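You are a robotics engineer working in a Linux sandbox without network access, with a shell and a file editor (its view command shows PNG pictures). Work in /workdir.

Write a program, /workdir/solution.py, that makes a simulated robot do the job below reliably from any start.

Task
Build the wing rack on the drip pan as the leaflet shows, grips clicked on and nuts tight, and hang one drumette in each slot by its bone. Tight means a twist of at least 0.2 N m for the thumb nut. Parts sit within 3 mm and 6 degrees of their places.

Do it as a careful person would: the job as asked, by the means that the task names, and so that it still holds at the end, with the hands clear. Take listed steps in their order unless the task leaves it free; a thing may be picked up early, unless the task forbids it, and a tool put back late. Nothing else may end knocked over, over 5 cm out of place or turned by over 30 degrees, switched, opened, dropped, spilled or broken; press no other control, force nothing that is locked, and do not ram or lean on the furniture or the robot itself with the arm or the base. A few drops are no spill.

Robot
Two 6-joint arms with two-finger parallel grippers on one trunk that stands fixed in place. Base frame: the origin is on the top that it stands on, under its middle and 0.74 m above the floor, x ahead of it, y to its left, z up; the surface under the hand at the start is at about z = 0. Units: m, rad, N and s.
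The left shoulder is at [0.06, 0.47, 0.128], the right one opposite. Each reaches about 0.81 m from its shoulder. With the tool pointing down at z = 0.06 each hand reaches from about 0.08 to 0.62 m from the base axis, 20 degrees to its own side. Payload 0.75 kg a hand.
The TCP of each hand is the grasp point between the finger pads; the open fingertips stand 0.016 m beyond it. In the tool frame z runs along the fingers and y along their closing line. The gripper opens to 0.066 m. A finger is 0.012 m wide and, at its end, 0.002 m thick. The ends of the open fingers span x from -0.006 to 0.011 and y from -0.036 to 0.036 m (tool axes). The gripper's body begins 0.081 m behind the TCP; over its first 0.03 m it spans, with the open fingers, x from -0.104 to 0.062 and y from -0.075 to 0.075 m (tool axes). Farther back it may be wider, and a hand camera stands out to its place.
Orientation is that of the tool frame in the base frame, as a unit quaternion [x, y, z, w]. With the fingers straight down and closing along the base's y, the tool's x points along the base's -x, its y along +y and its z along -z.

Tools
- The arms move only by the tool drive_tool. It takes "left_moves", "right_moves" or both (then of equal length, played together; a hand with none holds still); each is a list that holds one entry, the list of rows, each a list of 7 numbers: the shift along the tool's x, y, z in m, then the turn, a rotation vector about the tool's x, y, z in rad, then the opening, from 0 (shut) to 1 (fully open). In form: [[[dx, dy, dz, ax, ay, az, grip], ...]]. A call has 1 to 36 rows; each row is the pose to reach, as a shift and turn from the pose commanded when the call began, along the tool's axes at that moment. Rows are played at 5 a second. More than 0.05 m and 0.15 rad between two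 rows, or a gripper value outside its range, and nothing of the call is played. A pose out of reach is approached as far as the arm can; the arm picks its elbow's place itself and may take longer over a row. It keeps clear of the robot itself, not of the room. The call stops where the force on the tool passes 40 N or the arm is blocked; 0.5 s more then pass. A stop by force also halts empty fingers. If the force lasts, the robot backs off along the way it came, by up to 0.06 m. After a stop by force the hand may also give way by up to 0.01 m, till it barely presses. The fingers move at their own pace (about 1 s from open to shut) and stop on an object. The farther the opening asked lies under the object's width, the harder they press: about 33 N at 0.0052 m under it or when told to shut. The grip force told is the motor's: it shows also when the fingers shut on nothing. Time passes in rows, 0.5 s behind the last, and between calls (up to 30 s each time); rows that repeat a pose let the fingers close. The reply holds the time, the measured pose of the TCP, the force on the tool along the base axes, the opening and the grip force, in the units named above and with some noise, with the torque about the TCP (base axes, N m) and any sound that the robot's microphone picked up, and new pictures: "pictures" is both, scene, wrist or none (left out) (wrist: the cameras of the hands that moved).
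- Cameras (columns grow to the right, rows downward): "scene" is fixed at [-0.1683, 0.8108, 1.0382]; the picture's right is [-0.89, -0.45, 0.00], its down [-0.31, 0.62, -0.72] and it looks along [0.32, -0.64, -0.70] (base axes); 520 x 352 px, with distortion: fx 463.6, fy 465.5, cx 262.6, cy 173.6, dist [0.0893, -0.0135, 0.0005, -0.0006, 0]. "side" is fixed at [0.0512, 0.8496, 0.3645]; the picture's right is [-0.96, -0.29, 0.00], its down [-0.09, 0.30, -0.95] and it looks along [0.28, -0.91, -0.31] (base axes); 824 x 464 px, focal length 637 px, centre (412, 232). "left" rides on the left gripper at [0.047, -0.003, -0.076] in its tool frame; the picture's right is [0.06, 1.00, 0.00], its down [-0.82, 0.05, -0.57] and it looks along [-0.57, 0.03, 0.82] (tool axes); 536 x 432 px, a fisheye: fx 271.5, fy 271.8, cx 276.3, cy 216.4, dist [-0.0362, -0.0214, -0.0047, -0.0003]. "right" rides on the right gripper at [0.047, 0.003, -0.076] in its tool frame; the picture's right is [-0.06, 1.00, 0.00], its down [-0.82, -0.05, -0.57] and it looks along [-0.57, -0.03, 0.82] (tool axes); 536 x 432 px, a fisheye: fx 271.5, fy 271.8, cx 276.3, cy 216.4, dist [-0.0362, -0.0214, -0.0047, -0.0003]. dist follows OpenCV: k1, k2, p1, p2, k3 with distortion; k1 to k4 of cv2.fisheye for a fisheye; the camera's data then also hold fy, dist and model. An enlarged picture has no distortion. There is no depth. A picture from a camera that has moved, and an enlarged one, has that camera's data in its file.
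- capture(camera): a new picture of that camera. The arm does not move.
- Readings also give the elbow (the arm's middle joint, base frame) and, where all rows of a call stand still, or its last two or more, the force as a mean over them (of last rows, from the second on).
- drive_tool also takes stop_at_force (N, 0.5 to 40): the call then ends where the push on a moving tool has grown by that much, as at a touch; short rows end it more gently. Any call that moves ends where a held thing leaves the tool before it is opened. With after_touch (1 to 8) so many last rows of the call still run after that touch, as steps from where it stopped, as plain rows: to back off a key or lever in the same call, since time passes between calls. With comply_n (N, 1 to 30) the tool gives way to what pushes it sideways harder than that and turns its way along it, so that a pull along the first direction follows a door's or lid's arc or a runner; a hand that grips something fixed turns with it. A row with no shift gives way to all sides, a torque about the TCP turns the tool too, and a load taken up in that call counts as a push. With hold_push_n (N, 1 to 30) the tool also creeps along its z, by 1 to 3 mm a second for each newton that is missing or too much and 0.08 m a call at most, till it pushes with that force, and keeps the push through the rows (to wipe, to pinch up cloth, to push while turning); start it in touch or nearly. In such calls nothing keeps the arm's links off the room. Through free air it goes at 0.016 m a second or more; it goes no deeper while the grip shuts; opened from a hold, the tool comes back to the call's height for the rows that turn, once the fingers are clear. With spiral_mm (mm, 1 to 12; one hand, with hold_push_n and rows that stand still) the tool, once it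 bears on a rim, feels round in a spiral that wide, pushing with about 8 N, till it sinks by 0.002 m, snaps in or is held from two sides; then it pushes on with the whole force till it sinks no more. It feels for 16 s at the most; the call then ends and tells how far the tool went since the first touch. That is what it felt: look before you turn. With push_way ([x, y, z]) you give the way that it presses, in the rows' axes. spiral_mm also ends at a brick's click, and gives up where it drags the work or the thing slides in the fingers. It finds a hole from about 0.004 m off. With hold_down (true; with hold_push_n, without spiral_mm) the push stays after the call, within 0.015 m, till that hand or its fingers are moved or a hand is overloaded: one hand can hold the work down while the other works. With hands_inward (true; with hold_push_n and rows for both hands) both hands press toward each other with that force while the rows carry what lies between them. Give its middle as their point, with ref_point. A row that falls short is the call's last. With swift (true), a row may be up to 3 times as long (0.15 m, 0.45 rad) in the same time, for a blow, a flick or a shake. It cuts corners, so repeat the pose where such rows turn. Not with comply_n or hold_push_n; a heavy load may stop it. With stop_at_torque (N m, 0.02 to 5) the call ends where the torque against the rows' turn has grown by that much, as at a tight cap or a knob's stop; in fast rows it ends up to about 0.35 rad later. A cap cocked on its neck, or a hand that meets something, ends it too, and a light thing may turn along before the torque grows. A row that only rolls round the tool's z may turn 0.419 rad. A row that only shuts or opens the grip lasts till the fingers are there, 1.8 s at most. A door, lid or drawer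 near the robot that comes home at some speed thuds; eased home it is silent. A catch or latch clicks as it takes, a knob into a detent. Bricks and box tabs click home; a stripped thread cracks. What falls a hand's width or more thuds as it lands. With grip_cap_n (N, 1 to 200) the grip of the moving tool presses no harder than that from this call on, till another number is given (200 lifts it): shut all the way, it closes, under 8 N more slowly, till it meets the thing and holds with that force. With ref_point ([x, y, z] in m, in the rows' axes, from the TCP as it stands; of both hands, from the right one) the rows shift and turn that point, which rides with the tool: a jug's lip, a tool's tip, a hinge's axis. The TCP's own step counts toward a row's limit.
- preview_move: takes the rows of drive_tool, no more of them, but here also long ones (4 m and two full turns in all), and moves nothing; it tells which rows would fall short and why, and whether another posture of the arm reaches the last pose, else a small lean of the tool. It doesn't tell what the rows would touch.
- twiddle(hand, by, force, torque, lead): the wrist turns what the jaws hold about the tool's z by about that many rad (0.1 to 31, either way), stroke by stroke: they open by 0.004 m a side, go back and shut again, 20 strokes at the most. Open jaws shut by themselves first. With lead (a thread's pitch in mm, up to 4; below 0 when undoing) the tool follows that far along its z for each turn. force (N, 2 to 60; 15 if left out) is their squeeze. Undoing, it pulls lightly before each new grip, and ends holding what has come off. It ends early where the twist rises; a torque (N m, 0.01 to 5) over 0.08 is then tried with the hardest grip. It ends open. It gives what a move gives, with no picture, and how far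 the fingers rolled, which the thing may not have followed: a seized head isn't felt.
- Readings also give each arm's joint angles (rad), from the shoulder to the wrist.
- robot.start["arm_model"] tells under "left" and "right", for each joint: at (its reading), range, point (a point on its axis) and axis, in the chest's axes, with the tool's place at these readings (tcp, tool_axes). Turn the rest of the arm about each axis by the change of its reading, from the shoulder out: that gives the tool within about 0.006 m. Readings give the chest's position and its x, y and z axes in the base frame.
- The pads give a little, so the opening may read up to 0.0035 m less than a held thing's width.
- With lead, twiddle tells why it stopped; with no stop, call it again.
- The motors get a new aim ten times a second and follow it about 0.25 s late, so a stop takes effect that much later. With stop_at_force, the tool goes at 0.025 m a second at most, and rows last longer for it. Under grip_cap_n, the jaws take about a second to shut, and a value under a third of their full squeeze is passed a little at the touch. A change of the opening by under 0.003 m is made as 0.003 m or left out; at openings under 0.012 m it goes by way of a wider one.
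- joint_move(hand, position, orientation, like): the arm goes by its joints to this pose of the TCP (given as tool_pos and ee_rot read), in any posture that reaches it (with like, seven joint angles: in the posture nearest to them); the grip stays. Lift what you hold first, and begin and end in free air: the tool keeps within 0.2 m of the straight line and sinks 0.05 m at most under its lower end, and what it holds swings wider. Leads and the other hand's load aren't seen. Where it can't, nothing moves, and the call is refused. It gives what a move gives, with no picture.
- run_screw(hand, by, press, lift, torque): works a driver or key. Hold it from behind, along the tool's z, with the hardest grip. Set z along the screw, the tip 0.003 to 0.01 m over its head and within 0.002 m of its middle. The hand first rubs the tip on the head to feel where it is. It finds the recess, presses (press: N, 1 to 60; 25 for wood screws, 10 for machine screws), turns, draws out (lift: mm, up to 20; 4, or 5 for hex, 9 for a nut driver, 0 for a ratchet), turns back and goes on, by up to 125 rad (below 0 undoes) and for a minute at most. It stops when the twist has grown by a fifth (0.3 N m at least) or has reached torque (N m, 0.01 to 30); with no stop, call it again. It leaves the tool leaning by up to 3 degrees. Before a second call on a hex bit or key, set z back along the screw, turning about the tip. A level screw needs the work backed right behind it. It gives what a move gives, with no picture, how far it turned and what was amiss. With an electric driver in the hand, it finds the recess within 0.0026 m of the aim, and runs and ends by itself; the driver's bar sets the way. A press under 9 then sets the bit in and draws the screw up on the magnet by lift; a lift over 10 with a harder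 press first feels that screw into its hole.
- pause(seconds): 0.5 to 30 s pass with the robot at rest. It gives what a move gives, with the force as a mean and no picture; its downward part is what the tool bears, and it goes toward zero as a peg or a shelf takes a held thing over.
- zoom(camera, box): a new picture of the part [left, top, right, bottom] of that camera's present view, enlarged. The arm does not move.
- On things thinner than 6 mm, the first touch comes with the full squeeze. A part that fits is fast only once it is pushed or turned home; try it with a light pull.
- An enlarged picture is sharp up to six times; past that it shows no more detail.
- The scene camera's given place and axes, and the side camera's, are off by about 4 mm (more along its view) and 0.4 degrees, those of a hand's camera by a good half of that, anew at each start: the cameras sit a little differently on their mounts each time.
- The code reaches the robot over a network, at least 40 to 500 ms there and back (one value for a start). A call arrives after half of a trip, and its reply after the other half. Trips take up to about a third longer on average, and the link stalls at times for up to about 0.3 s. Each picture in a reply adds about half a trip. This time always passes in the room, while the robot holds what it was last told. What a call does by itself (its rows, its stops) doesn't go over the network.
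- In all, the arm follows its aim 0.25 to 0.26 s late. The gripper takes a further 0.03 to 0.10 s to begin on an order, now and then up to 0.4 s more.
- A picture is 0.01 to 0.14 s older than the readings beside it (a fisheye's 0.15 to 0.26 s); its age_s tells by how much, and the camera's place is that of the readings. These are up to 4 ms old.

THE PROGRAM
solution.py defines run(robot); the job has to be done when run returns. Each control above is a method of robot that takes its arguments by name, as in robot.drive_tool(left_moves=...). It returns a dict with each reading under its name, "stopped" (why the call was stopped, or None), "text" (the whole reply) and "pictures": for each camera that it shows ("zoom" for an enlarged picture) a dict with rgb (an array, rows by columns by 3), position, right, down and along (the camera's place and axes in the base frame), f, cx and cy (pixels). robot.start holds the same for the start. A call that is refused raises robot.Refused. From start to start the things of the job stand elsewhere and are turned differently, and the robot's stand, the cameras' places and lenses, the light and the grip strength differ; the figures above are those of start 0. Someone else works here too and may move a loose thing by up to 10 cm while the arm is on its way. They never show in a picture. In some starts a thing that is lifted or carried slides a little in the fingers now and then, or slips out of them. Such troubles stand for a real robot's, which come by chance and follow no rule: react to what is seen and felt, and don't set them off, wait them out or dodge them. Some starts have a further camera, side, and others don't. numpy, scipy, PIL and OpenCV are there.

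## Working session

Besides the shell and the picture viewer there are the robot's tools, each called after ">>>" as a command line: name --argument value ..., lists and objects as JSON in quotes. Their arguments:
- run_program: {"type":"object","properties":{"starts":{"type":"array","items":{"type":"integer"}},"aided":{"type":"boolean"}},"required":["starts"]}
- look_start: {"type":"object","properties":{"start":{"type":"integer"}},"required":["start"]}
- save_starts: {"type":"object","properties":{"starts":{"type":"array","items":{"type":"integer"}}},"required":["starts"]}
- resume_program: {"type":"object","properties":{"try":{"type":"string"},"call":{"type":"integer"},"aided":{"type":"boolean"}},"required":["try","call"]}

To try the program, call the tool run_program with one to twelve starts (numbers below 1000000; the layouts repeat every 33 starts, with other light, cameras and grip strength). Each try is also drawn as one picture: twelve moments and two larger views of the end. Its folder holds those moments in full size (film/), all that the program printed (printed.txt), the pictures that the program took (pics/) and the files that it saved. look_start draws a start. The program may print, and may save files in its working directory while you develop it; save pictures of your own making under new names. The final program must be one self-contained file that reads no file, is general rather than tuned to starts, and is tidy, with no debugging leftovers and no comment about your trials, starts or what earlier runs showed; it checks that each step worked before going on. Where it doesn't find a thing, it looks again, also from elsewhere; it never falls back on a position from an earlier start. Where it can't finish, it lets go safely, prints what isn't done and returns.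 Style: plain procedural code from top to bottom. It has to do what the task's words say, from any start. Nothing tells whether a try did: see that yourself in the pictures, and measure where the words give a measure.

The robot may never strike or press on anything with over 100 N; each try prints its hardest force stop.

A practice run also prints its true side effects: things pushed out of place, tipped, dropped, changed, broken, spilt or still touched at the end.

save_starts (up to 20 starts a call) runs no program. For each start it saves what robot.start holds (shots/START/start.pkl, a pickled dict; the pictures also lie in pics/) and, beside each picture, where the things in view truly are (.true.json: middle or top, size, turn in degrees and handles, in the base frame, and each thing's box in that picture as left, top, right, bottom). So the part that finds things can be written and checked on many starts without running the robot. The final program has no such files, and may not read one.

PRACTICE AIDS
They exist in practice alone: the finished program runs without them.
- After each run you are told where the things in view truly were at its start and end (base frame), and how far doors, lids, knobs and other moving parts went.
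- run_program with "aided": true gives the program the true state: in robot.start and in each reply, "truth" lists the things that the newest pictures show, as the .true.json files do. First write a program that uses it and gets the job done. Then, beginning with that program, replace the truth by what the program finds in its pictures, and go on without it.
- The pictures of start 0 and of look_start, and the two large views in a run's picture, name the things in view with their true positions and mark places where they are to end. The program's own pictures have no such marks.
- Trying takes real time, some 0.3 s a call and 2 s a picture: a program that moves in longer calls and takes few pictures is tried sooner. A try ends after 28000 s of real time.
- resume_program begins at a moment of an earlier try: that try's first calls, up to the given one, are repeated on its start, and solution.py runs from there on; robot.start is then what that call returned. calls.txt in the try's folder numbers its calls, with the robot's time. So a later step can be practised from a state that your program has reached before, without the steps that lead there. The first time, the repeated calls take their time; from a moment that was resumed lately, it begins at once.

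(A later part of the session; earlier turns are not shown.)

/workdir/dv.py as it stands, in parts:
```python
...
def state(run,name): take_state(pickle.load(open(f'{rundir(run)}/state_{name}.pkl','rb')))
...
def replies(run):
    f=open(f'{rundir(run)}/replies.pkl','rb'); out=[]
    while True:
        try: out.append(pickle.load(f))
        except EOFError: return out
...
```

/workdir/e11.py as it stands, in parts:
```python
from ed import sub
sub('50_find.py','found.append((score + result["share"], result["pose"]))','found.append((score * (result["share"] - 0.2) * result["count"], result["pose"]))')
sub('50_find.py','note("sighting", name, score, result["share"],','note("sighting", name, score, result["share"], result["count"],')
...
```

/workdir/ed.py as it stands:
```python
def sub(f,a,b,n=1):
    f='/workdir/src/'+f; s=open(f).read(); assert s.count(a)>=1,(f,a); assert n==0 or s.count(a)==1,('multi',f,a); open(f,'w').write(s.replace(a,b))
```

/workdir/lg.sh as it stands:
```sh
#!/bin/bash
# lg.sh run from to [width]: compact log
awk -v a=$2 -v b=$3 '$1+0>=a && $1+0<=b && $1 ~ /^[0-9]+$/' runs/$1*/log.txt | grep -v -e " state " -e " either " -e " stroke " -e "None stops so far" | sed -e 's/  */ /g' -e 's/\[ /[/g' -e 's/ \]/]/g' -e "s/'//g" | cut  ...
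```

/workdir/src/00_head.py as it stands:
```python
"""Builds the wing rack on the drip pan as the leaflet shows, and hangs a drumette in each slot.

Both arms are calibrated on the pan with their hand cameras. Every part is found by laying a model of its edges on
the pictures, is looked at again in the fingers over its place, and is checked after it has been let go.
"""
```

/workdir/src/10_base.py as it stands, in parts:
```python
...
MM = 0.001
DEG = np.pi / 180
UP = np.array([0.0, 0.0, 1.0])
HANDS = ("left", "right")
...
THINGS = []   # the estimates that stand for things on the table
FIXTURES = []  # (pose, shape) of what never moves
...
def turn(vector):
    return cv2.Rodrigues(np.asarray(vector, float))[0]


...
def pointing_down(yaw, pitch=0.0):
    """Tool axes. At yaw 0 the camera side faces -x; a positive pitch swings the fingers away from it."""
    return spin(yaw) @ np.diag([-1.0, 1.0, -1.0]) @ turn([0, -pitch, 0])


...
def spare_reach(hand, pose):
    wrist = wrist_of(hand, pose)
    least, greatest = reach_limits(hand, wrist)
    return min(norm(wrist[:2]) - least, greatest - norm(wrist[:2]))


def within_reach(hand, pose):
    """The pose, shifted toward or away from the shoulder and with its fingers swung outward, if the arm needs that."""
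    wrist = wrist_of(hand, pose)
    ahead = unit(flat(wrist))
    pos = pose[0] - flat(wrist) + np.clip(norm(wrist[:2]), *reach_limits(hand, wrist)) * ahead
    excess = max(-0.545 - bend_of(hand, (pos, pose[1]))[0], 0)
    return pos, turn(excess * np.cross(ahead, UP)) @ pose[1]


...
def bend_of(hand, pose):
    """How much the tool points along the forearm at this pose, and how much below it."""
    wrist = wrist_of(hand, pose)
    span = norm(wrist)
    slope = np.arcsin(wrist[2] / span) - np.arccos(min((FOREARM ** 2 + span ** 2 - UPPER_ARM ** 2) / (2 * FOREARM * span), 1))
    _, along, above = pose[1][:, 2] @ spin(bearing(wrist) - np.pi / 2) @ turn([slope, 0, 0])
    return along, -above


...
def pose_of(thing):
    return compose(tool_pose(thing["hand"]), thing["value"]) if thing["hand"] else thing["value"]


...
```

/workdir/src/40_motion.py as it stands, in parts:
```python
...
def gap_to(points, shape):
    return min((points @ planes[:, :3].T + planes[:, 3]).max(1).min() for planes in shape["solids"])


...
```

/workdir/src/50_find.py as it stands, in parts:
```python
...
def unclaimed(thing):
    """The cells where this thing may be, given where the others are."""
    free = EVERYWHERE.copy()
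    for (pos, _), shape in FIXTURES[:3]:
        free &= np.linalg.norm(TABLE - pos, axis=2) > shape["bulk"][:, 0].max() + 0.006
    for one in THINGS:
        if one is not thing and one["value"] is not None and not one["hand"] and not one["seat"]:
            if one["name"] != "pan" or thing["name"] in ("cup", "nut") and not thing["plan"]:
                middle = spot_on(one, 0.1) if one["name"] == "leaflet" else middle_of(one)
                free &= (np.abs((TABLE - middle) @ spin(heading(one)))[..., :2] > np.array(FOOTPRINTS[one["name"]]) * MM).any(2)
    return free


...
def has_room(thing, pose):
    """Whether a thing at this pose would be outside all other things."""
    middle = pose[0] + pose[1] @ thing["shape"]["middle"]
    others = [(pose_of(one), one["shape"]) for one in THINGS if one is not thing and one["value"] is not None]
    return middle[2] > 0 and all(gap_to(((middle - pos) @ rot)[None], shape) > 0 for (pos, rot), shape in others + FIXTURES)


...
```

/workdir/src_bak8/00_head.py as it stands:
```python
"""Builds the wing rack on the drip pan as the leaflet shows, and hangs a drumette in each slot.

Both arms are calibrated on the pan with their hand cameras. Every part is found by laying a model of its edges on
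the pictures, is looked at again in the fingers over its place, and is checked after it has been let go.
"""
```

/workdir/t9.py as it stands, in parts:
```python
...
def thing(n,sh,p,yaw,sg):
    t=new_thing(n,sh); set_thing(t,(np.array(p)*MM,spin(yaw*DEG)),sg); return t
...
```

View /workdir/v/a.png

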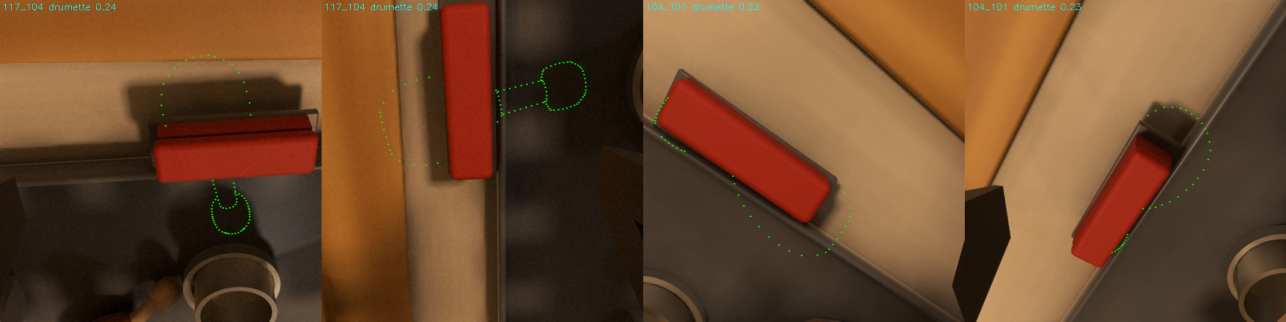

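```bash
cd /workdir; cat > /tmp/p.py <<'EOF'
from ed import sub
sub('10_base.py', '''    """The pose, shifted toward or away from the shoulder and with its fingers swung outward, if the arm needs that."""''', '''    """The pose, shifted and swung toward or away from the shoulder as far as the arm needs that."""''')
sub('10_base.py', '''    excess = max(-0.545 - bend_of(hand, (pos, pose[1]))[0], 0)
    return pos, turn(excess * np.cross(ahead, UP)) @ pose[1]
''', '''    along, below = np.arcsin(bend_of(hand, (pos, pose[1])))
    swing = max(-33 * DEG - along, 0) - max(11 * DEG - below, 0) * (along > 0)
    return pos, turn(swing * np.cross(ahead, UP)) @ pose[1]
''')
sub('10_base.py', '''    return along, -above
''', '''    return np.clip([along, -above], -1, 1)
''')
sub('50_find.py', '''not one["hand"] and not one["seat"]:
            if one["name"] != "pan"''', '''not one["hand"] and (not one["seat"] or one["name"] == "grip"):
            if one["name"] != "pan"''')
sub('50_find.py', '''    middle = pose[0] + pose[1] @ thing["shape"]["middle"]
    others = [(pose_of(one), one["shape"]) for one in THINGS if one is not thing and one["value"] is not None]
    return middle[2] > 0 and all(gap_to(((middle - pos) @ rot)[None], shape) > 0 for (pos, rot), shape in others + FIXTURES)''', '''    cores = np.array([pose[0] + pose[1] @ middle for middle, _ in thing["shape"]["balls"]])
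    others = [(pose_of(one), one["shape"]) for one in THINGS if one is not thing and one["value"] is not None]
    return cores[:, 2].min() > -MM and all(gap_to((cores - pos) @ rot, shape) > -MM for (pos, rot), shape in others + FIXTURES)''')
EOF
PYTHONPATH=. python /tmp/p.py; python - <<'EOF'
from dv import *
state('042_start233','end')
for p in ([.45,-.41,.15],[.6,-.41,.3],[.3,-.41,.1]):
  for pitch in (-45,-60,30,50,70):
    pose=np.array(p),pointing_down(0,pitch*DEG); w=within_reach('right',pose); print(pitch,bend_of('right',pose),bend_of('right',w),w[0],w[1][:,2],spare_reach('right',w))
last=0
for run in sorted(os.listdir('runs')):
  if run[:3]=='042':
    for k,c,a,r,arm in replies(run):
        bad=[h for h in HANDS if arm[h]['joints'] is not None and (abs(arm[h]['joints'][3])>1.7 or arm[h]['joints'][4]<0)]
        if bad and not last: print(run,k,bad,arm[bad[0]]['joints'])
        last=bool(bad)
EOF
./lg.sh 042_start239 399 470 200 | grep -v -e best -e " fit "| cut -c1-130 | head -24; tail -3 runs/042_start239/printed.txt | cut -c1-300; ls runs/042_start239/film
```

```text
-45 [-0.63  0.78] [-0.54  0.84] [ 0.45 -0.41  0.15] [-0.63  0.01 -0.77] 0.052423059611955036
-60 [-0.81  0.57] [-0.52  0.85] [ 0.45 -0.41  0.15] [-0.62  0.03 -0.78] 0.05404018959959922
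30 [0.77 0.63] [0.77 0.63] [ 0.45 -0.41  0.15] [ 0.5   0.   -0.87] 0.16340915350323168
50 [0.97 0.17] [0.96 0.2 ] [ 0.45 -0.41  0.15] [ 0.75 -0.   -0.66] 0.1225666556130548
70 [ 0.87 -0.41] [0.82 0.5 ] [ 0.45 -0.41  0.15] [ 0.59 -0.1  -0.8 ] 0.1537099726477502
-45 [-0.93  0.35] [-0.46  0.89] [ 0.43 -0.43  0.3 ] [-0.19  0.05 -0.98] 0.06639431704986776
-60 [-0.98  0.16] [-0.53  0.84] [ 0.42 -0.43  0.3 ] [-0.27  0.05 -0.96] 0.06116498404117904
30 [0.24 0.97] [0.24 0.97] [ 0.6  -0.41  0.3 ] [ 0.5   0.   -0.87] 0.04545265452165215
50 [0.74 0.66] [0.74 0.66] [ 0.6  -0.41  0.3 ] [ 0.77  0.   -0.64] 0.12672009478628443
70 [0.98 0.15] [0.96 0.21] [ 0.6  -0.41  0.3 ] [ 0.93 -0.   -0.38] 0.1855992463445421
-45 [-0.21  0.97] [-0.21  0.97] [ 0.3  -0.41  0.1 ] [-0.71  0.   -0.71] 0.20205204134454646
-60 [-0.39  0.91] [-0.39  0.91] [ 0.3  -0.41  0.1 ] [-0.87  0.   -0.5 ] 0.17711849638122257
30 [0.81 0.55] [0.81 0.55] [ 0.3  -0.41  0.1 ] [ 0.5   0.   -0.87] 0.027315462116278166
50 [0.88 0.17] [0.88 0.21] [ 0.32 -0.4   0.1 ] [ 0.73 -0.03 -0.69] 0.009537877484965568
70 [ 0.61 -0.35] [0.67 0.23] [ 0.33 -0.38  0.1 ] [ 0.75 -0.22 -0.63] 0.047719543126166414
042_start231 764 ['left'] [1.1  0.05 2.45 1.77 0.71 0.66]
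042_start233 592 ['left'] [ 1.44  0.1   2.44 -2.08  0.54  1.93]
042_start233 953 ['right'] [ 0.43  0.07  2.5   3.04  0.68 -3.05]
 399 901.7 DROP nut [207.9 -111.7 169.6] on pan [-45.4 -64.1 169.6]
 401 904.8 TROUBLE injected drop
 409 918.5 sighting nut 0.53 0.41 128 [111.2 -84.5 24.5] lean [-98.3 -7.7 0.]
 409 918.5 sighting nut 0.43 0.47 180 [203.6 -144.9 17.5] lean [-75.4 -6.1 0.]
 409 918.5 sighting nut 0.43 0.36 114 [154.6 -44.4 9.] lean [67.8 -10.9 0.]
 409 918.5 sighting nut 0.56 0.52 91 [296.1 -105.5 119.2] lean [-3.9 54.8 0.]
 409 918.5 sighting nut 0.46 0.41 88 [239.4 -126.5 123.8] lean [97.1 -5.1 0.]
 409 918.5 sighting nut 0.42 0.31 198 [156.4 -151.1 125.5] lean [-89.5 -7.6 0.]
 413 933.5 inspected nut False [202.8 -136. 6.2] lean [0. 0. 0.] low 6.22
 417 944.9 inspected nut False [303.7 -105. 111.6] lean [0. 0. 0.] low 111.63
 421 958.5 inspected nut False [110.5 -75.4 9.] lean [0. 0. 0.] low 8.97
 425 973.0 sighting nut 0.46 0.41 249 [153.3 -125.9 12.6] lean [87.9 8.3 -0.]
 425 973.0 sighting nut 0.44 0.40 153 [110.1 -77.9 16.1] lean [-90.7 -3.8 0.]
 425 973.0 sighting nut 0.42 0.43 252 [203.6 -122.4 13.] lean [88.5 9. -0.]
 425 973.0 sighting nut 0.44 0.28 172 [299.7 -99.1 119.1] lean [1.9 41.4 -0.]
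 425 973.0 sighting nut 0.37 0.27 256 [252.6 -114.9 123.3] lean [-70.1 -6. 0.]
 425 973.0 sighting nut 0.32 0.30 273 [183.1 -113.4 115.1] lean [1.6 65. -0.]
 429 992.3 inspected nut False [204.5 -131.6 2.] lean [0. 0. 0.] low 2.00
 433 1004.8 inspected nut False [154.2 -135.1 2.] lean [0. 0. -0.] low 2.00
 437 1017.5 inspected nut False [109.7 -68.7 2.8] lean [0. 0. 0.] low 2.79
 447 1043.2 sighting nut 0.47 0.39 173 [108.4 -80.3 12.2] lean [-84.3 -0.2 0.]
 447 1043.2 sighting nut 0.44 0.38 284 [390. -91.3 5.9] lean [27.2 39. -0.]
 447 1043.2 sighting nut 0.43 0.46 177 [391.8 -58.7 4.5] lean [-5.9 61.9 0.]
 447 1043.2 sighting nut 0.49 0.25 234 [282.8 -188. 115.6] lean [-4. 31.5 0.]
FAILED nut 1
00_0s.png
01_47s.png
02_109s.png
03_190s.png
04_273s.png
05_402s.png
06_634s.png
07_875s.png
08_1096s.png
09_1286s.png
10_1595s.png
11_1806s.png
```

```bash
cd /workdir && cat build.sh && wc -l src/*.py && ls runs | tail -15
```

```text
#!/bin/bash
# build.sh [dev] [extra.py]: joins src into solution.py
cd /workdir
python - "$@" <<'PY'
import sys, glob, re
parts = [open(f).read().strip("\n") for f in sorted(glob.glob("src/[1-8]*.py"))]
text = open("src/00_head.py").read() + "\n\n\n".join(parts) + "\n"
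if sys.argv[1:2] == ["dev"]:
    text += "".join("\n\n" + open(f).read() for f in ["src/90_dev.py"] + sys.argv[2:])
else:
    text = "".join(l for l in text.splitlines(True) if not re.match(r"\s*(\w+ and )?(note|note_plan|keep_state)\(", l))
    assert not re.search(r"\b(note|note_plan|keep_state|DEV|JOB)\b", text)
open("solution.py", "w").write(text)
PY
python -m py_compile solution.py && wc -l solution.py
     5 src/00_head.py
   341 src/10_base.py
   232 src/20_shapes.py
   276 src/30_vision.py
   319 src/40_motion.py
    23 src/45_setup.py
   434 src/50_find.py
   449 src/60_handle.py
   286 src/70_job.py
    64 src/80_main.py
   126 src/90_dev.py
  2555 total
041_start220
041_start221
041_start223
041_start224
041_start226
042_start231
042_start232
042_start233
042_start234
042_start235
042_start236
042_start237
042_start238
042_start239
off0
```

```bash
cd /workdir && cat src/00_head.py src/10_base.py src/20_shapes.py src/30_vision.py
```

```text
"""Builds the wing rack on the drip pan as the leaflet shows, and hangs a drumette in each slot.

Both arms are calibrated on the pan with their hand cameras. Every part is found by laying a model of its edges on
the pictures, is looked at again in the fingers over its place, and is checked after it has been let go.
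"""
from functools import lru_cache
from itertools import product

import cv2
import numpy as np
from scipy.spatial import ConvexHull
from scipy.spatial.transform import Rotation

MM = 0.001
DEG = np.pi / 180
UP = np.array([0.0, 0.0, 1.0])
HANDS = ("left", "right")
ALL_ROUND = range(0, 360, 30)
PAD = np.array([0.0, 0.0, 0.006])   # the point in the tool frame about which a held thing may pivot
RANDOM = np.random.default_rng(0)

LINK = {}     # the robot and its latest readings
ARM = {}      # per hand: joint model, calibration, what it was told last
BELIEF = {}   # all estimated poses and offsets, with their joint covariance
THINGS = []   # the estimates that stand for things on the table
FIXTURES = []  # (pose, shape) of what never moves


# ---------------------------------------------------------------- geometry

def unit(v):
    v = np.asarray(v, float)
    return v / (np.linalg.norm(v, axis=-1, keepdims=True) + 1e-12)


def norm(v):
    return float(np.linalg.norm(v))


def skew(v):
    return np.array([[0, -v[2], v[1]], [v[2], 0, -v[0]], [-v[1], v[0], 0.0]])


def turn(vector):
    return cv2.Rodrigues(np.asarray(vector, float))[0]


def turn_vector(rot):
    return Rotation.from_matrix(rot).as_rotvec()


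def spin(angle):
    return turn([0, 0, angle])


def wrap(angle, period=2 * np.pi):
    return (angle + period / 2) % period - period / 2


def ramp(value, zero, one):
    return np.clip((value - zero) / (one - zero), 0, 1)


def bearing(v):
    return float(np.arctan2(v[1], v[0]))


def flat(v):
    return np.array([v[0], v[1], 0.0])


def turn_onto(a, b):
    """The rotation vector of the shortest turn from direction a to direction b."""
    axis = np.cross(a, b)
    return unit(axis) * np.arctan2(norm(axis), np.dot(a, b))


def orthonormal(rot):
    u, _, vt = np.linalg.svd(rot)
    return u @ vt


def compose(a, b):
    return a[0] + a[1] @ b[0], a[1] @ b[1]


def inverse(a):
    return -a[1].T @ a[0], a[1].T


def turned_by(pose, yaw):
    return pose[0], pose[1] @ spin(yaw)


def raised(pose, height):
    return pose[0] + height * UP, pose[1]


def tilt_of(rot):
    return float(np.arccos(np.clip(rot[2, 2], -1, 1)))


def tilted(toward, tilt):
    return spin(toward) @ turn([0, tilt, 0])


def pointing_down(yaw, pitch=0.0):
    """Tool axes. At yaw 0 the camera side faces -x; a positive pitch swings the fingers away from it."""
    return spin(yaw) @ np.diag([-1.0, 1.0, -1.0]) @ turn([0, -pitch, 0])


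def yaw_and_lean(rot):
    lean = turn_onto(-UP, rot[:, 2])
    return bearing(-(turn(-lean) @ rot)[:, 0]), lean


# ---------------------------------------------------------------- kinematics

JOINTS = [0, 1, 3, 4, 5, 6]
WRIST_TO_TCP = 0.2
UPPER_ARM, FOREARM, WRIST_REACH = 0.306, 0.3, 0.599
ELBOW_ROOM = 0.07   # how far outward of its shoulder an elbow may swing: a wall may stand there


def forward(hand, q):
    """Tool position and axes, and each joint's axis and a point on it."""
    model = ARM[hand]["model"]
    rot, shift, axes, points = np.eye(3), np.zeros(3), [], []
    for axis, point, change in zip(model["axis"], model["point"], q - model["at"]):
        axes.append(rot @ axis)
        points.append(rot @ point + shift)
        step = turn(axis * change)
        shift = shift + rot @ (point - step @ point)
        rot = rot @ step
    return rot @ model["tcp"] + shift, rot @ model["rot"], np.array(axes), np.array(points)


def jacobian(axes, points, about):
    return np.vstack([np.cross(axes, about - points).T, axes.T])


def solve_joints(hand, pose, q):
    for _ in range(40):
        pos, rot, axes, points = forward(hand, q)
        error = np.r_[pose[0] - pos, turn_vector(pose[1] @ rot.T)]
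        if np.abs(error).max() < 2e-6:
            break
        jac = jacobian(axes, points, pos)
        step = np.linalg.solve(jac.T @ jac + 1e-6 * np.eye(6), jac.T @ error)
        q = q + step * min(1.0, 0.3 / (np.abs(step).max() + 1e-12))
    return q


def read_pose(hand):
    reading = LINK["reading"]
    return np.array(reading[hand + "_tool_pos"]), Rotation.from_quat(reading[hand + "_ee_rot"]).as_matrix()


def read_joints(hand):
    return solve_joints(hand, read_pose(hand), np.array(LINK["reading"][hand + "_joint angles"])[JOINTS])


def opening(hand):
    return LINK["reading"][hand + "_grip_width"]


def tool_pose(hand):
    """Where the tool truly is, by the readings and the calibration."""
    return forward(hand, read_joints(hand) + ARM[hand]["offsets"]["value"])[:2]


def other(hand):
    return HANDS[hand == "left"]


def side_of(hand):
    return 1 if hand == "left" else -1


def shoulder(hand):
    return ARM[hand]["model"]["point"][1]


def wrist_of(hand, pose):
    return pose[0] - WRIST_TO_TCP * pose[1][:, 2] - shoulder(hand)


def reach_limits(hand, wrist):
    """The least and greatest level distance from the shoulder for a wrist at this height and bearing."""
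    back = min(ELBOW_ROOM / max(-side_of(hand) * unit(flat(wrist))[1], 1e-6), 0.16)
    least = np.sqrt(max(FOREARM ** 2 - (wrist[2] - np.sqrt(UPPER_ARM ** 2 - back ** 2)) ** 2, 0)) - back
    return max(least, 0.125), np.sqrt(max(WRIST_REACH ** 2 - wrist[2] ** 2, 0.02))


def spare_reach(hand, pose):
    wrist = wrist_of(hand, pose)
    least, greatest = reach_limits(hand, wrist)
    return min(norm(wrist[:2]) - least, greatest - norm(wrist[:2]))


def within_reach(hand, pose):
    """The pose, shifted and swung toward or away from the shoulder as far as the arm needs that."""
    wrist = wrist_of(hand, pose)
    ahead = unit(flat(wrist))
    pos = pose[0] - flat(wrist) + np.clip(norm(wrist[:2]), *reach_limits(hand, wrist)) * ahead
    along, below = np.arcsin(bend_of(hand, (pos, pose[1])))
    swing = max(-33 * DEG - along, 0) - max(11 * DEG - below, 0) * (along > 0)
    return pos, turn(swing * np.cross(ahead, UP)) @ pose[1]


def roll_of(hand, pose):
    """About how far the wrist has to roll for this pose."""
    return wrap(yaw_and_lean(pose[1])[0] - bearing(wrist_of(hand, pose)))


def bend_of(hand, pose):
    """How much the tool points along the forearm at this pose, and how much below it."""
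    wrist = wrist_of(hand, pose)
    span = norm(wrist)
    slope = np.arcsin(wrist[2] / span) - np.arccos(min((FOREARM ** 2 + span ** 2 - UPPER_ARM ** 2) / (2 * FOREARM * span), 1))
    _, along, above = pose[1][:, 2] @ spin(bearing(wrist) - np.pi / 2) @ turn([slope, 0, 0])
    return np.clip([along, -above], -1, 1)


def can_reach(hand, pose):
    """A wrist that is bent upward or nearly straight would flip over on its way."""
    if spare_reach(hand, pose) < 0 or abs(roll_of(hand, pose)) > 160 * DEG:
        return False
    along, below = bend_of(hand, pose)
    return -0.515 < along < 0.94 and below > 0.2


# ---------------------------------------------------------------- cameras

def camera_pose(picture):
    axes = np.column_stack([picture["right"], picture["down"], picture["along"]])
    return np.array(picture["position"], float), orthonormal(axes)


def to_pixels(lens, points):
    """Points in the camera's axes to pixels."""
    x, y, z = points[..., 0], points[..., 1], points[..., 2]
    if lens.get("model") == "fisheye":
        radius = np.hypot(x, y) + 1e-9
        angle = np.minimum(np.arctan2(radius, z), 1.35)
        k, square = lens["dist"], angle * angle
        scale = angle * (1 + square * (k[0] + square * (k[1] + square * (k[2] + square * k[3])))) / radius
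    else:
        scale = 1 / np.maximum(z, 1e-4)
    return np.stack([lens["f"] * x * scale + lens["cx"], lens.get("fy", lens["f"]) * y * scale + lens["cy"]], -1)


def to_rays(lens, pixels):
    pixels = np.asarray(pixels, float)
    a = (pixels[..., 0] - lens["cx"]) / lens["f"]
    b = (pixels[..., 1] - lens["cy"]) / lens.get("fy", lens["f"])
    if lens.get("model") != "fisheye":
        return unit(np.stack([a, b, np.ones_like(a)], -1))
    bent, k = np.hypot(a, b) + 1e-9, lens["dist"]
    angle = bent
    for _ in range(10):
        square = np.minimum(angle, 1.35) ** 2
        angle = bent / (1 + square * (k[0] + square * (k[1] + square * (k[2] + square * k[3]))))
    return np.stack([a / bent * np.sin(angle), b / bent * np.sin(angle), np.cos(angle)], -1)


# ---------------------------------------------------------------- what is believed

def new_estimate(sigma, **fields):
    size, count = len(BELIEF["cov"]), len(sigma)
    BELIEF["cov"] = np.pad(BELIEF["cov"], (0, count))
    estimate = dict(fields, index=np.arange(size, size + count))
    BELIEF["estimates"].append(estimate)
    forget(estimate, sigma)
    return estimate


def twists_of(pos, rot):
    """How small changes of a pose, given along the axes rot, move things in the base frame."""
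    return np.block([[rot, skew(pos) @ rot], [np.zeros((3, 3)), rot]])


def forget(estimate, sigma, pivot=(0, 0, 0)):
    """Cut an estimate loose from all others and give it this uncertainty, its turns being about the pivot."""
    index, cov, root = estimate["index"], BELIEF["cov"], twists_of(pivot, np.eye(3)) * sigma
    cov[index, :] = cov[:, index] = 0
    cov[np.ix_(index, index)] = root @ root.T


def loosen(estimate, sigma):
    index = estimate["index"]
    BELIEF["cov"][index, index] += np.square(sigma)


def nudged(value, step):
    if isinstance(value, tuple):
        return value[0] + step[:3], turn(step[3:]) @ value[1]
    return value + step


def spread(xy, z=0.2, yaw=0.0, lean=0.1):
    """Standard deviations of a pose, given in mm and degrees."""
    x, y = np.broadcast_to(xy, 2)
    return np.array([x * MM, y * MM, z * MM, lean * DEG, lean * DEG, max(yaw, 0.01) * DEG])


def new_thing(name, shape):
    THINGS.append(new_estimate(spread(1), name=name, shape=shape, value=None, hand=None, seat=None, plan=None,
                               tried=[], home=None, width=0.0, inspected=False, lost=False, clicked=False, pushed=False))


def named(name):
    return [thing for thing in THINGS if thing["name"] == name]


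def seated(name):
    return [thing for thing in named(name) if thing["seat"]]


def on_pan(point):
    """A point of the base frame in the pan's."""
    pos, rot = named("pan")[0]["value"]
    return (point - pos) @ rot


def set_thing(thing, pose, sigma, hand=None):
    """Say where a thing is: in the base frame or, with hand, in that tool's frame."""
    thing["value"], thing["hand"] = (np.array(pose[0], float), pose[1]), hand
    forget(thing, sigma, PAD - pose[0] if hand else flat(pose[1] @ thing["shape"]["middle"]))


def pose_of(thing):
    return compose(tool_pose(thing["hand"]), thing["value"]) if thing["hand"] else thing["value"]


def spot_on(thing, x=0.0, y=0.0, z=0.0):
    pos, rot = pose_of(thing)
    return pos + rot @ [x, y, z]


def middle_of(thing):
    return spot_on(thing, *thing["shape"]["middle"])


def heading(thing):
    return bearing(pose_of(thing)[1][:, 0])
# ---------------------------------------------------------------- shapes of the parts
# A shape is a table of edge points and a list of convex solids. Sizes are written in mm.
# Each edge point lies between two faces, its side and its cap; its cue tells how the colour
# changes from the cap outward.

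POINT, ALONG, SIDE, CAP, CUE = (slice(k, k + 3) for k in range(0, 15, 3))
RADIUS, KIND, FINE = 15, 16, 17
SHARP, SMOOTH, MARKED = 0, 1, 2   # cue only as an outline; shows only as an outline; cue from any side
ANY, DARKER, BRIGHTER = (0, 0, 0), (-0.4, -0.4, -0.2), (0.4, 0.4, 0.2)
WARMER, GREENER, LESS_RED = (1.6, 0, -1.0), (-0.8, 0.8, 0.4), (-1.0, 1.0, 0)


def edge_points(points, side, cap, cue=ANY, radius=0.0, kind=SHARP, fine=False):
    side, cap = (unit(np.broadcast_to(normal, np.shape(points))) for normal in (side, cap))
    rest = np.tile([*cue, radius * MM, kind, fine], (len(points), 1))
    return np.hstack([(points - radius * (side + cap)) * MM, unit(np.cross(cap, side)), side, cap, rest])


def line(a, b, side, cap, step, **style):
    a, b = np.array(a, float), np.array(b, float)
    count = max(1, round(norm(b - a) / step))
    return edge_points(a + (np.arange(count)[:, None] + 0.5) / count * (b - a), side, cap, **style)


def outward_and_up(pair, outward):
    return pair[0] * outward + pair[1] * UP


def loop(corners, z, step, side=(1, 0), cap=(0, 1), closed=True, **style):
    """A level polygon, counterclockwise; side and cap are given as (outward, upward)."""
    corners = np.c_[corners, np.full(len(corners), z)]
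    pairs = list(zip(corners, np.roll(corners, -1, 0)))[:None if closed else -1]
    return np.vstack([line(a, b, *(outward_and_up(face, unit(np.cross(b - a, UP))) for face in (side, cap)),
                           step, **style) for a, b in pairs])


def circle(r, z, count, side=(1, 0), cap=(0, 1), **style):
    angles = (np.arange(count) + 0.5) / count * 2 * np.pi
    outward = np.c_[np.cos(angles), np.sin(angles), np.zeros(count)]
    return edge_points(r * outward + z * UP, outward_and_up(side, outward), outward_and_up(cap, outward), **style)


def rectangle(x, y, corner=0.0):
    signs = ((1, -1), (1, 1), (-1, 1), (-1, -1))
    arcs = np.linspace(-np.pi / 2, 0, 5 if corner else 1)
    return [(sx * (x - corner) + corner * np.cos(a + k * np.pi / 2), sy * (y - corner) + corner * np.sin(a + k * np.pi / 2))
            for k, (sx, sy) in enumerate(signs) for a in arcs]


def prism(corners, *heights):
    return np.array([(x, y, z) for x, y in corners for z in heights], float)


def lathe(profile, count=32):
    angles = np.arange(count) / count * 2 * np.pi
    return np.array([(r * np.cos(a), r * np.sin(a), z) for r, z in profile for a in angles])


def body_edges(points, step, sharp=True, **style):
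    """The edges of the convex body round these points."""
    hull, rows = ConvexHull(points), []
    for face, others in enumerate(hull.neighbors):
        for other in others[others > face]:
            side, cap = hull.equations[face, :3], hull.equations[other, :3]
            if side @ cap < 0.99999:
                a, b = points[np.intersect1d(hull.simplices[face], hull.simplices[other])]
                rows.append(line(a, b, side, cap, step, kind=SHARP if sharp and side @ cap < 0.5 else SMOOTH, **style))
    return np.vstack(rows)


def shifted(edges, shift=(0, 0, 0), angle=0.0):
    edges = edges.copy()
    edges[:, :12] = (edges[:, :12].reshape(-1, 4, 3) @ spin(angle).T).reshape(-1, 12)
    edges[:, POINT] += np.array(shift) * MM
    return edges


def both_ends(edges):
    edges = np.vstack(edges)
    return np.vstack([edges, shifted(edges, angle=np.pi)])


def make_shape(edges, bodies=(), middle=None):
    """bulk holds a few points all over the shape, for judging clearances; corners its outermost ones."""
    edges = np.vstack(edges)
    bodies = [np.array(body) * MM for body in bodies]
< truncated lines 433-579 >
...--------- fitting shapes to pictures

SHAKE = spread(0.3, 0.4, 0.08, 0.12)   # what the calibrated arm model misses from one pose to the next


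def make_view(hand, picture):
    """A picture with what is needed to compare it with the beliefs."""
    arm = ARM[hand]
    joints = {h: read_joints(h) for h in HANDS}
    joints[hand] = solve_joints(hand, compose(camera_pose(picture), inverse(arm["given_mount"])), joints[hand])
    lens = {key: picture[key] for key in arm["lens"] if key in picture}
    image = cv2.GaussianBlur(picture["rgb"].astype(np.float32), (0, 0), 0.7)
    return dict(hand=hand, lens=lens, image=image, joints=joints, opening={h: opening(h) for h in HANDS})


def coarse(view):
    """An enlarged view with fewer pixels, for a shape that is less exact than the picture."""
    lens, scale = view["lens"], 500 / view["lens"]["f"]
    if scale > 0.95:
        return view
    image = cv2.resize(view["image"], None, fx=scale, fy=scale, interpolation=cv2.INTER_AREA)
    centre = {key: (lens[key] + 0.5) * scale - 0.5 for key in ("cx", "cy")}
    return dict(view, lens=dict(centre, f=500), image=cv2.GaussianBlur(image, (0, 0), 0.5))


def locate(estimate, view, hand):
    """An estimate's pose when the view was taken, and a list of (estimate, twists) that move it."""
    if not hand:
        return estimate["value"], [(estimate, twists_of(estimate["value"][0], np.eye(3)))]
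    offsets = ARM[hand]["offsets"]
    pos, rot, axes, points = forward(hand, view["joints"][hand] + offsets["value"])
    moves = [(offsets, jacobian(axes, points, np.zeros(3)))]
    if hand == view["hand"] and "shake" in view:
        moves.append((view["shake"], twists_of(pos, np.eye(3))))
        pos, rot = nudged((pos, rot), view["shake"]["value"])
    pose = compose((pos, rot), estimate["value"])
    return pose, moves + [(estimate, twists_of(pose[0], rot))]


def eye(view):
    return locate(ARM[view["hand"]]["mount"], view, view["hand"])[0]


def project(view, points, camera=None):
    pos, rot = camera or eye(view)
    return to_pixels(view["lens"], (points - pos) @ rot)


def solids_of(thing, pose, shape):
    """A shape's solids in the base frame, as (thing, planes, middle, radius)."""
    found = []
    for planes, (middle, radius) in zip(shape["solids"], shape["balls"]):
        normals = planes[:, :3] @ pose[1].T
        found.append((thing, np.c_[normals, planes[:, 3] - normals @ pose[0]], pose[0] + pose[1] @ middle, radius))
    return found


def blockers(view):
    """The convex solids that may hide something in this view."""
    placed = [(thing, locate(thing, view, thing["hand"])[0], thing["shape"]) for thing in THINGS if thing["value"] is not None]
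    for hand in HANDS:
        pose = forward(hand, view["joints"][hand] + ARM[hand]["offsets"]["value"])[:2]
        placed.append((None, pose, fingers_shape(round(view["opening"][hand] / MM))))
        if hand != view["hand"]:
            placed.append((None, pose, HAND_BODY))
    return [solid for one in placed + [(None, *fixture) for fixture in FIXTURES] for solid in solids_of(*one)]


def hidden(points, camera, solids, owner=None):
    result = np.zeros(len(points), bool)
    if not solids:
        return result
    middles, radii = np.array([solid[2] for solid in solids]) - camera, np.array([solid[3] for solid in solids])
    near = (middles ** 2).sum(1) - (unit(points - camera) @ middles.T).clip(0) ** 2 < radii ** 2
    for k in np.flatnonzero(near.any(0)):
        (thing, planes), some = solids[k][:2], points[near[:, k]]
        outside = some @ planes[:, :3].T + planes[:, 3] + (0.5 * MM if owner and thing is owner else -0.7 * MM)
        rate = (camera - some) @ planes[:, :3].T
        at = -outside / np.where(np.abs(rate) < 1e-12, 1e-12, rate)
        enter = np.where(rate < 0, at, 0).max(1).clip(0, None)
        leave = np.where(rate >= 0, at, 1).min(1).clip(None, 1)
        result[near[:, k]] |= enter < leave
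    return result


def in_picture(view, pixels, margin=4):
    height, width = view["image"].shape[:2]
    inside = ((pixels > margin) & (pixels < [width - 1 - margin, height - 1 - margin])).all(-1)
    if view["lens"].get("model") == "fisheye":
        inside &= np.hypot(pixels[..., 0] - view["lens"]["cx"], pixels[..., 1] - view["lens"]["cy"]) < 255
    return inside


def expected_edges(view, thing, solids):
    """The edge points of a thing that should show: its own coordinates, pixels, normals and colour cues."""
    edges = thing["shape"]["edges"]
    pos, rot = locate(thing, view, thing["hand"])[0]
    camera = eye(view)
    sight = unit((camera[0] - pos) @ rot - edges[:, POINT])
    side, cap = (sight * edges[:, SIDE]).sum(1), (sight * edges[:, CAP]).sum(1)
    outline = side * cap < 0
    shows = np.where(edges[:, KIND] == SMOOTH, outline, np.maximum(side, cap) > 0.05)
    if view["lens"]["f"] < 400:
        shows &= edges[:, FINE] == 0
    edges, outline = edges[shows], outline[shows]
    outward = unit(np.cross(edges[:, ALONG], sight[shows])) * np.sign(cap[shows])[:, None]
    own = edges[:, POINT] + edges[:, [RADIUS]] * outward
    points = own @ rot.T + pos
    pixels = project(view, points, camera)
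    along = project(view, points + 1e-4 * edges[:, ALONG] @ rot.T, camera) - pixels
    normals = unit(along[:, ::-1] * [-1, 1])
    away = project(view, points + 1e-4 * outward @ rot.T, camera) - pixels
    normals *= np.sign((away * normals).sum(1))[:, None]
    keep = in_picture(view, pixels) & (np.abs((sight[shows] * edges[:, ALONG]).sum(1)) < 0.97)
    keep[keep] = ~hidden(points[keep], camera[0], solids, thing)
    cues = edges[:, CUE] * (outline | (edges[:, KIND] == MARKED))[:, None]
    return own[keep], pixels[keep], normals[keep], cues[keep]


def sample(image, pixels):
    pixels = pixels.astype(np.float32)
    return cv2.remap(image, pixels[..., 0], pixels[..., 1], cv2.INTER_LINEAR, borderMode=cv2.BORDER_REPLICATE)


def edge_peaks(view, pixels, normals, cues, span):
    """Strength and exact place of the edges found along each normal, within span pixels."""
    steps = np.arange(-span - 2, span + 3)
    line = pixels[:, None] + steps[None, :, None] * normals[:, None]
    along = (normals[:, ::-1] * [-1, 1])[:, None]
    profile = sum(sample(view["image"], line + k * along) for k in (-2.6, -1.3, 0, 1.3, 2.6)) / 5
    window = np.ones((1, 9), np.uint8)
    level = cv2.dilate(profile, window) + cv2.erode(profile, window) + 24
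    slope = (profile[:, 2:] - profile[:, :-2]) / level[:, 1:-1]
    score = np.where(cues.any(1)[:, None], (slope * cues[:, None]).sum(2), np.sqrt((slope ** 2).mean(2)))
    before, here, after = score[:, :-2], score[:, 1:-1], score[:, 2:]
    strength = np.where((here >= before) & (here > after) & (here > 0.012), here / (np.abs(here) + 0.04), 0)
    return strength, steps[2:-2] + np.clip(0.5 * (before - after) / (before - 2 * here + after - 1e-9), -0.5, 0.5)


def best_shift(slopes, strength, centre, weight):
    """Annealed random search for the step, in standard deviations, that lays most points on edges."""
    count, size = strength.shape
    _, gains, ways = np.linalg.svd(slopes / np.sqrt(count), full_matrices=False)
    used = max(1, min(10, int((gains > 0.4).sum())))
    gains, ways = gains[:used], ways[:used]
    moves, centre = (ways @ slopes.T).astype(np.float32), ways @ centre
    tries = centre + RANDOM.standard_normal((2400, used))
    tries[0] = 0
    width = max(1.0, norm(gains) / 3)
    for width in list(np.geomspace(width, 0.9, int(np.log(width / 0.9) * 4) + 3)) + [0.9]:
        table = np.zeros(strength.shape, np.float32)
        for k in range(-int(2.5 * width), int(2.5 * width) + 1):
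            table = np.maximum(table, np.roll(strength, k, 1) * np.float32(np.exp(-0.5 * (k / width) ** 2)))
        table[:, [0, -1]] = 0
        at = np.clip((tries.astype(np.float32) @ moves + size / 2).astype(np.int32), 0, size - 1)
        score = table.ravel()[at + np.arange(count) * size] @ weight - 0.5 * ((tries - centre) ** 2).sum(1)
        best = tries[np.argsort(-score)[:70]]
        scatter = RANDOM.standard_normal((70 * 13, used)) / np.sqrt(4 + used * (gains / width) ** 2)
        tries = np.vstack([best, np.repeat(best, 13, 0) + scatter * RANDOM.uniform(0.3, 1.5, (70 * 13, 1))])
    return best[0] @ ways


def compare(views, things, solids, columns):
    """For each view and thing: the expected edges, and how far each moves with every estimated number."""
    found = []
    for view, blocking in zip(views, solids):
        camera, camera_moves = locate(ARM[view["hand"]]["mount"], view, view["hand"])
        for number, thing in enumerate(things):
            own, pixels, normals, cues = expected_edges(view, thing, blocking)
            if not len(own):
                continue
            (pos, rot), moves = locate(thing, view, thing["hand"])
            points = own @ rot.T + pos
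            rate = np.stack([((project(view, points + 1e-5 * axis, camera) - pixels) * normals).sum(1) * 1e5
                             for axis in np.eye(3)], 1)
            twists = np.zeros((6, len(BELIEF["cov"])))
            for sign, movers in ((1, moves), (-1, camera_moves)):
                for estimate, twist in movers:
                    twists[:, estimate["index"]] += sign * twist
            slopes = np.c_[rate, np.cross(points, rate)] @ twists[:, columns]
            found.append(dict(view=view, number=number, pixels=pixels, normals=normals, cues=cues, slopes=slopes))
    return found


def match(views, things, need=np.inf):
    """Lay things on the edges in these views. The beliefs change only if each has its needed share of edges found.

    Returns for each thing that share, the number of edge points that should show, and its pose.
    """
    kept = len(BELIEF["estimates"]), len(BELIEF["cov"])
    views, shakes = [coarse(view) if things[0]["name"] == "drumette" else view for view in views], {}
    for view in views:
        key = view["hand"], tuple(view["joints"][view["hand"]].round(3))
        view["shake"] = shakes[key] = shakes.get(key) or new_estimate(SHAKE, value=np.zeros(6))
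    hands = sorted({view["hand"] for view in views} | {thing["hand"] for thing in things if thing["hand"]})
    active = list(things) + list(shakes.values()) + [ARM[hand][part] for hand in hands for part in ("offsets", "mount")]
    columns = np.concatenate([estimate["index"] for estimate in active])
    before = [estimate["value"] for estimate in active]
    root = np.linalg.cholesky(BELIEF["cov"][np.ix_(columns, columns)])
    shift, information = np.zeros(len(columns)), np.eye(len(columns))
    shares, counts = np.zeros(len(things)), np.zeros(len(things))
    for width in (None, None, 2.0, 1.3, 1.0):
        if width != 1.3:
            solids = [blockers(view) for view in views]
        found = compare(views, things, solids, columns)
        if not found:
            break
        slopes = np.vstack([item["slopes"] for item in found]) @ root
        number = np.concatenate([np.full(len(item["pixels"]), item["number"]) for item in found])
        reach = np.percentile(np.linalg.norm(slopes, axis=1), 80)
        span = 5 if width else int(np.clip(3 * reach, 6, 70))
        peaks = [edge_peaks(item["view"], item["pixels"], item["normals"], item["cues"], span) for item in found]
        strength, place = (np.vstack(part) for part in zip(*peaks))
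        counts = np.bincount(number, minlength=len(things))
        if width is None:
            weight = np.minimum(0.4, 50 / counts[number]).astype(np.float32)
            shift = shift + best_shift(slopes, strength, -shift, weight)
        else:
            step, rows = np.zeros(len(columns)), np.arange(len(slopes))
            for _ in range(3):
                near = strength * np.exp(-0.5 * ((place - (slopes @ step)[:, None]) / width) ** 2)
                pick = near.argmax(1)
                weight = near[rows, pick] * np.minimum(2.0, 150 / counts[number])
                information = np.eye(len(columns)) + slopes.T @ (slopes * weight[:, None])
                step = np.linalg.solve(information, slopes.T @ (weight * place[rows, pick]) - shift)
            shift = shift + step
            shares = np.bincount(number, near[rows, pick], len(things)) / np.maximum(counts, 25)
        steps = np.split(root @ shift, np.cumsum([len(estimate["index"]) for estimate in active]))
        for estimate, value, step in zip(active, before, steps):
            estimate["value"] = nudged(value, step)
    results = [dict(share=share, count=count, pose=thing["value"]) for thing, share, count in zip(things, shares, counts)]
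    for estimate, value in zip(active, before):
        estimate["value"] = value
    if (shares >= need).all():
        gain = np.linalg.solve(root, BELIEF["cov"][columns]).T
        for estimate in BELIEF["estimates"]:
            if estimate["value"] is not None:
                estimate["value"] = nudged(estimate["value"], gain[estimate["index"]] @ shift)
        BELIEF["cov"] = BELIEF["cov"] - gain @ (np.eye(len(columns)) - np.linalg.inv(information)) @ gain.T
    for view in views:
        del view["shake"]
    del BELIEF["estimates"][kept[0]:]
    BELIEF["cov"] = BELIEF["cov"][:kept[1], :kept[1]].copy()
    return results


def need_of(thing):
    return 0.3 if thing["name"] == "drumette" else 0.38


def fit(views, things, need=None):
    """Tells whether all the things were found where they are believed to be; if so, the beliefs are made exact."""
    needs = np.array([need or need_of(thing) for thing in things])
    return all(result["share"] >= least for result, least in zip(match(views, things, needs), needs))


def fit_best(views, things, guesses, sure=1.0, need=None):
    """Fit with that guess (pose, sigma) for the first thing which shows best. The first guess is the likeliest.

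    No more are tried if one of the first two has a sure share of its edges found.
    """
    thing, tried = things[0], []
    for pose, sigma in guesses if len(guesses) > 1 else ():
        set_thing(thing, pose, sigma, thing["hand"])
        result = match(views, things)[0]
        tried.append(dict(result, guess=(result["pose"] if tried else pose, sigma),
                          evidence=(result["share"] - (0.29 if tried else 0.25)) * result["count"]))
        if len(tried) == 2 and max(one["share"] for one in tried) > sure:
            break
    best = max(tried, key=lambda one: (one["share"] > (need or need_of(thing)), one["evidence"]), default=dict(guess=guesses[0]))
    tried and note("best", thing["name"], [one is best for one in tried].index(True), "of", len(tried), "first", tried[0]["share"], round(tried[0]["evidence"]), "top", [(k, float(round(tried[k]["share"], 2)), round(tried[k]["evidence"])) for k in np.argsort([-one["evidence"] for one in tried])[:3].tolist()])
    set_thing(thing, *best["guess"], thing["hand"])
    if fit(views, things, need):
        return True
    set_thing(thing, *guesses[0], thing["hand"])
    return False
```

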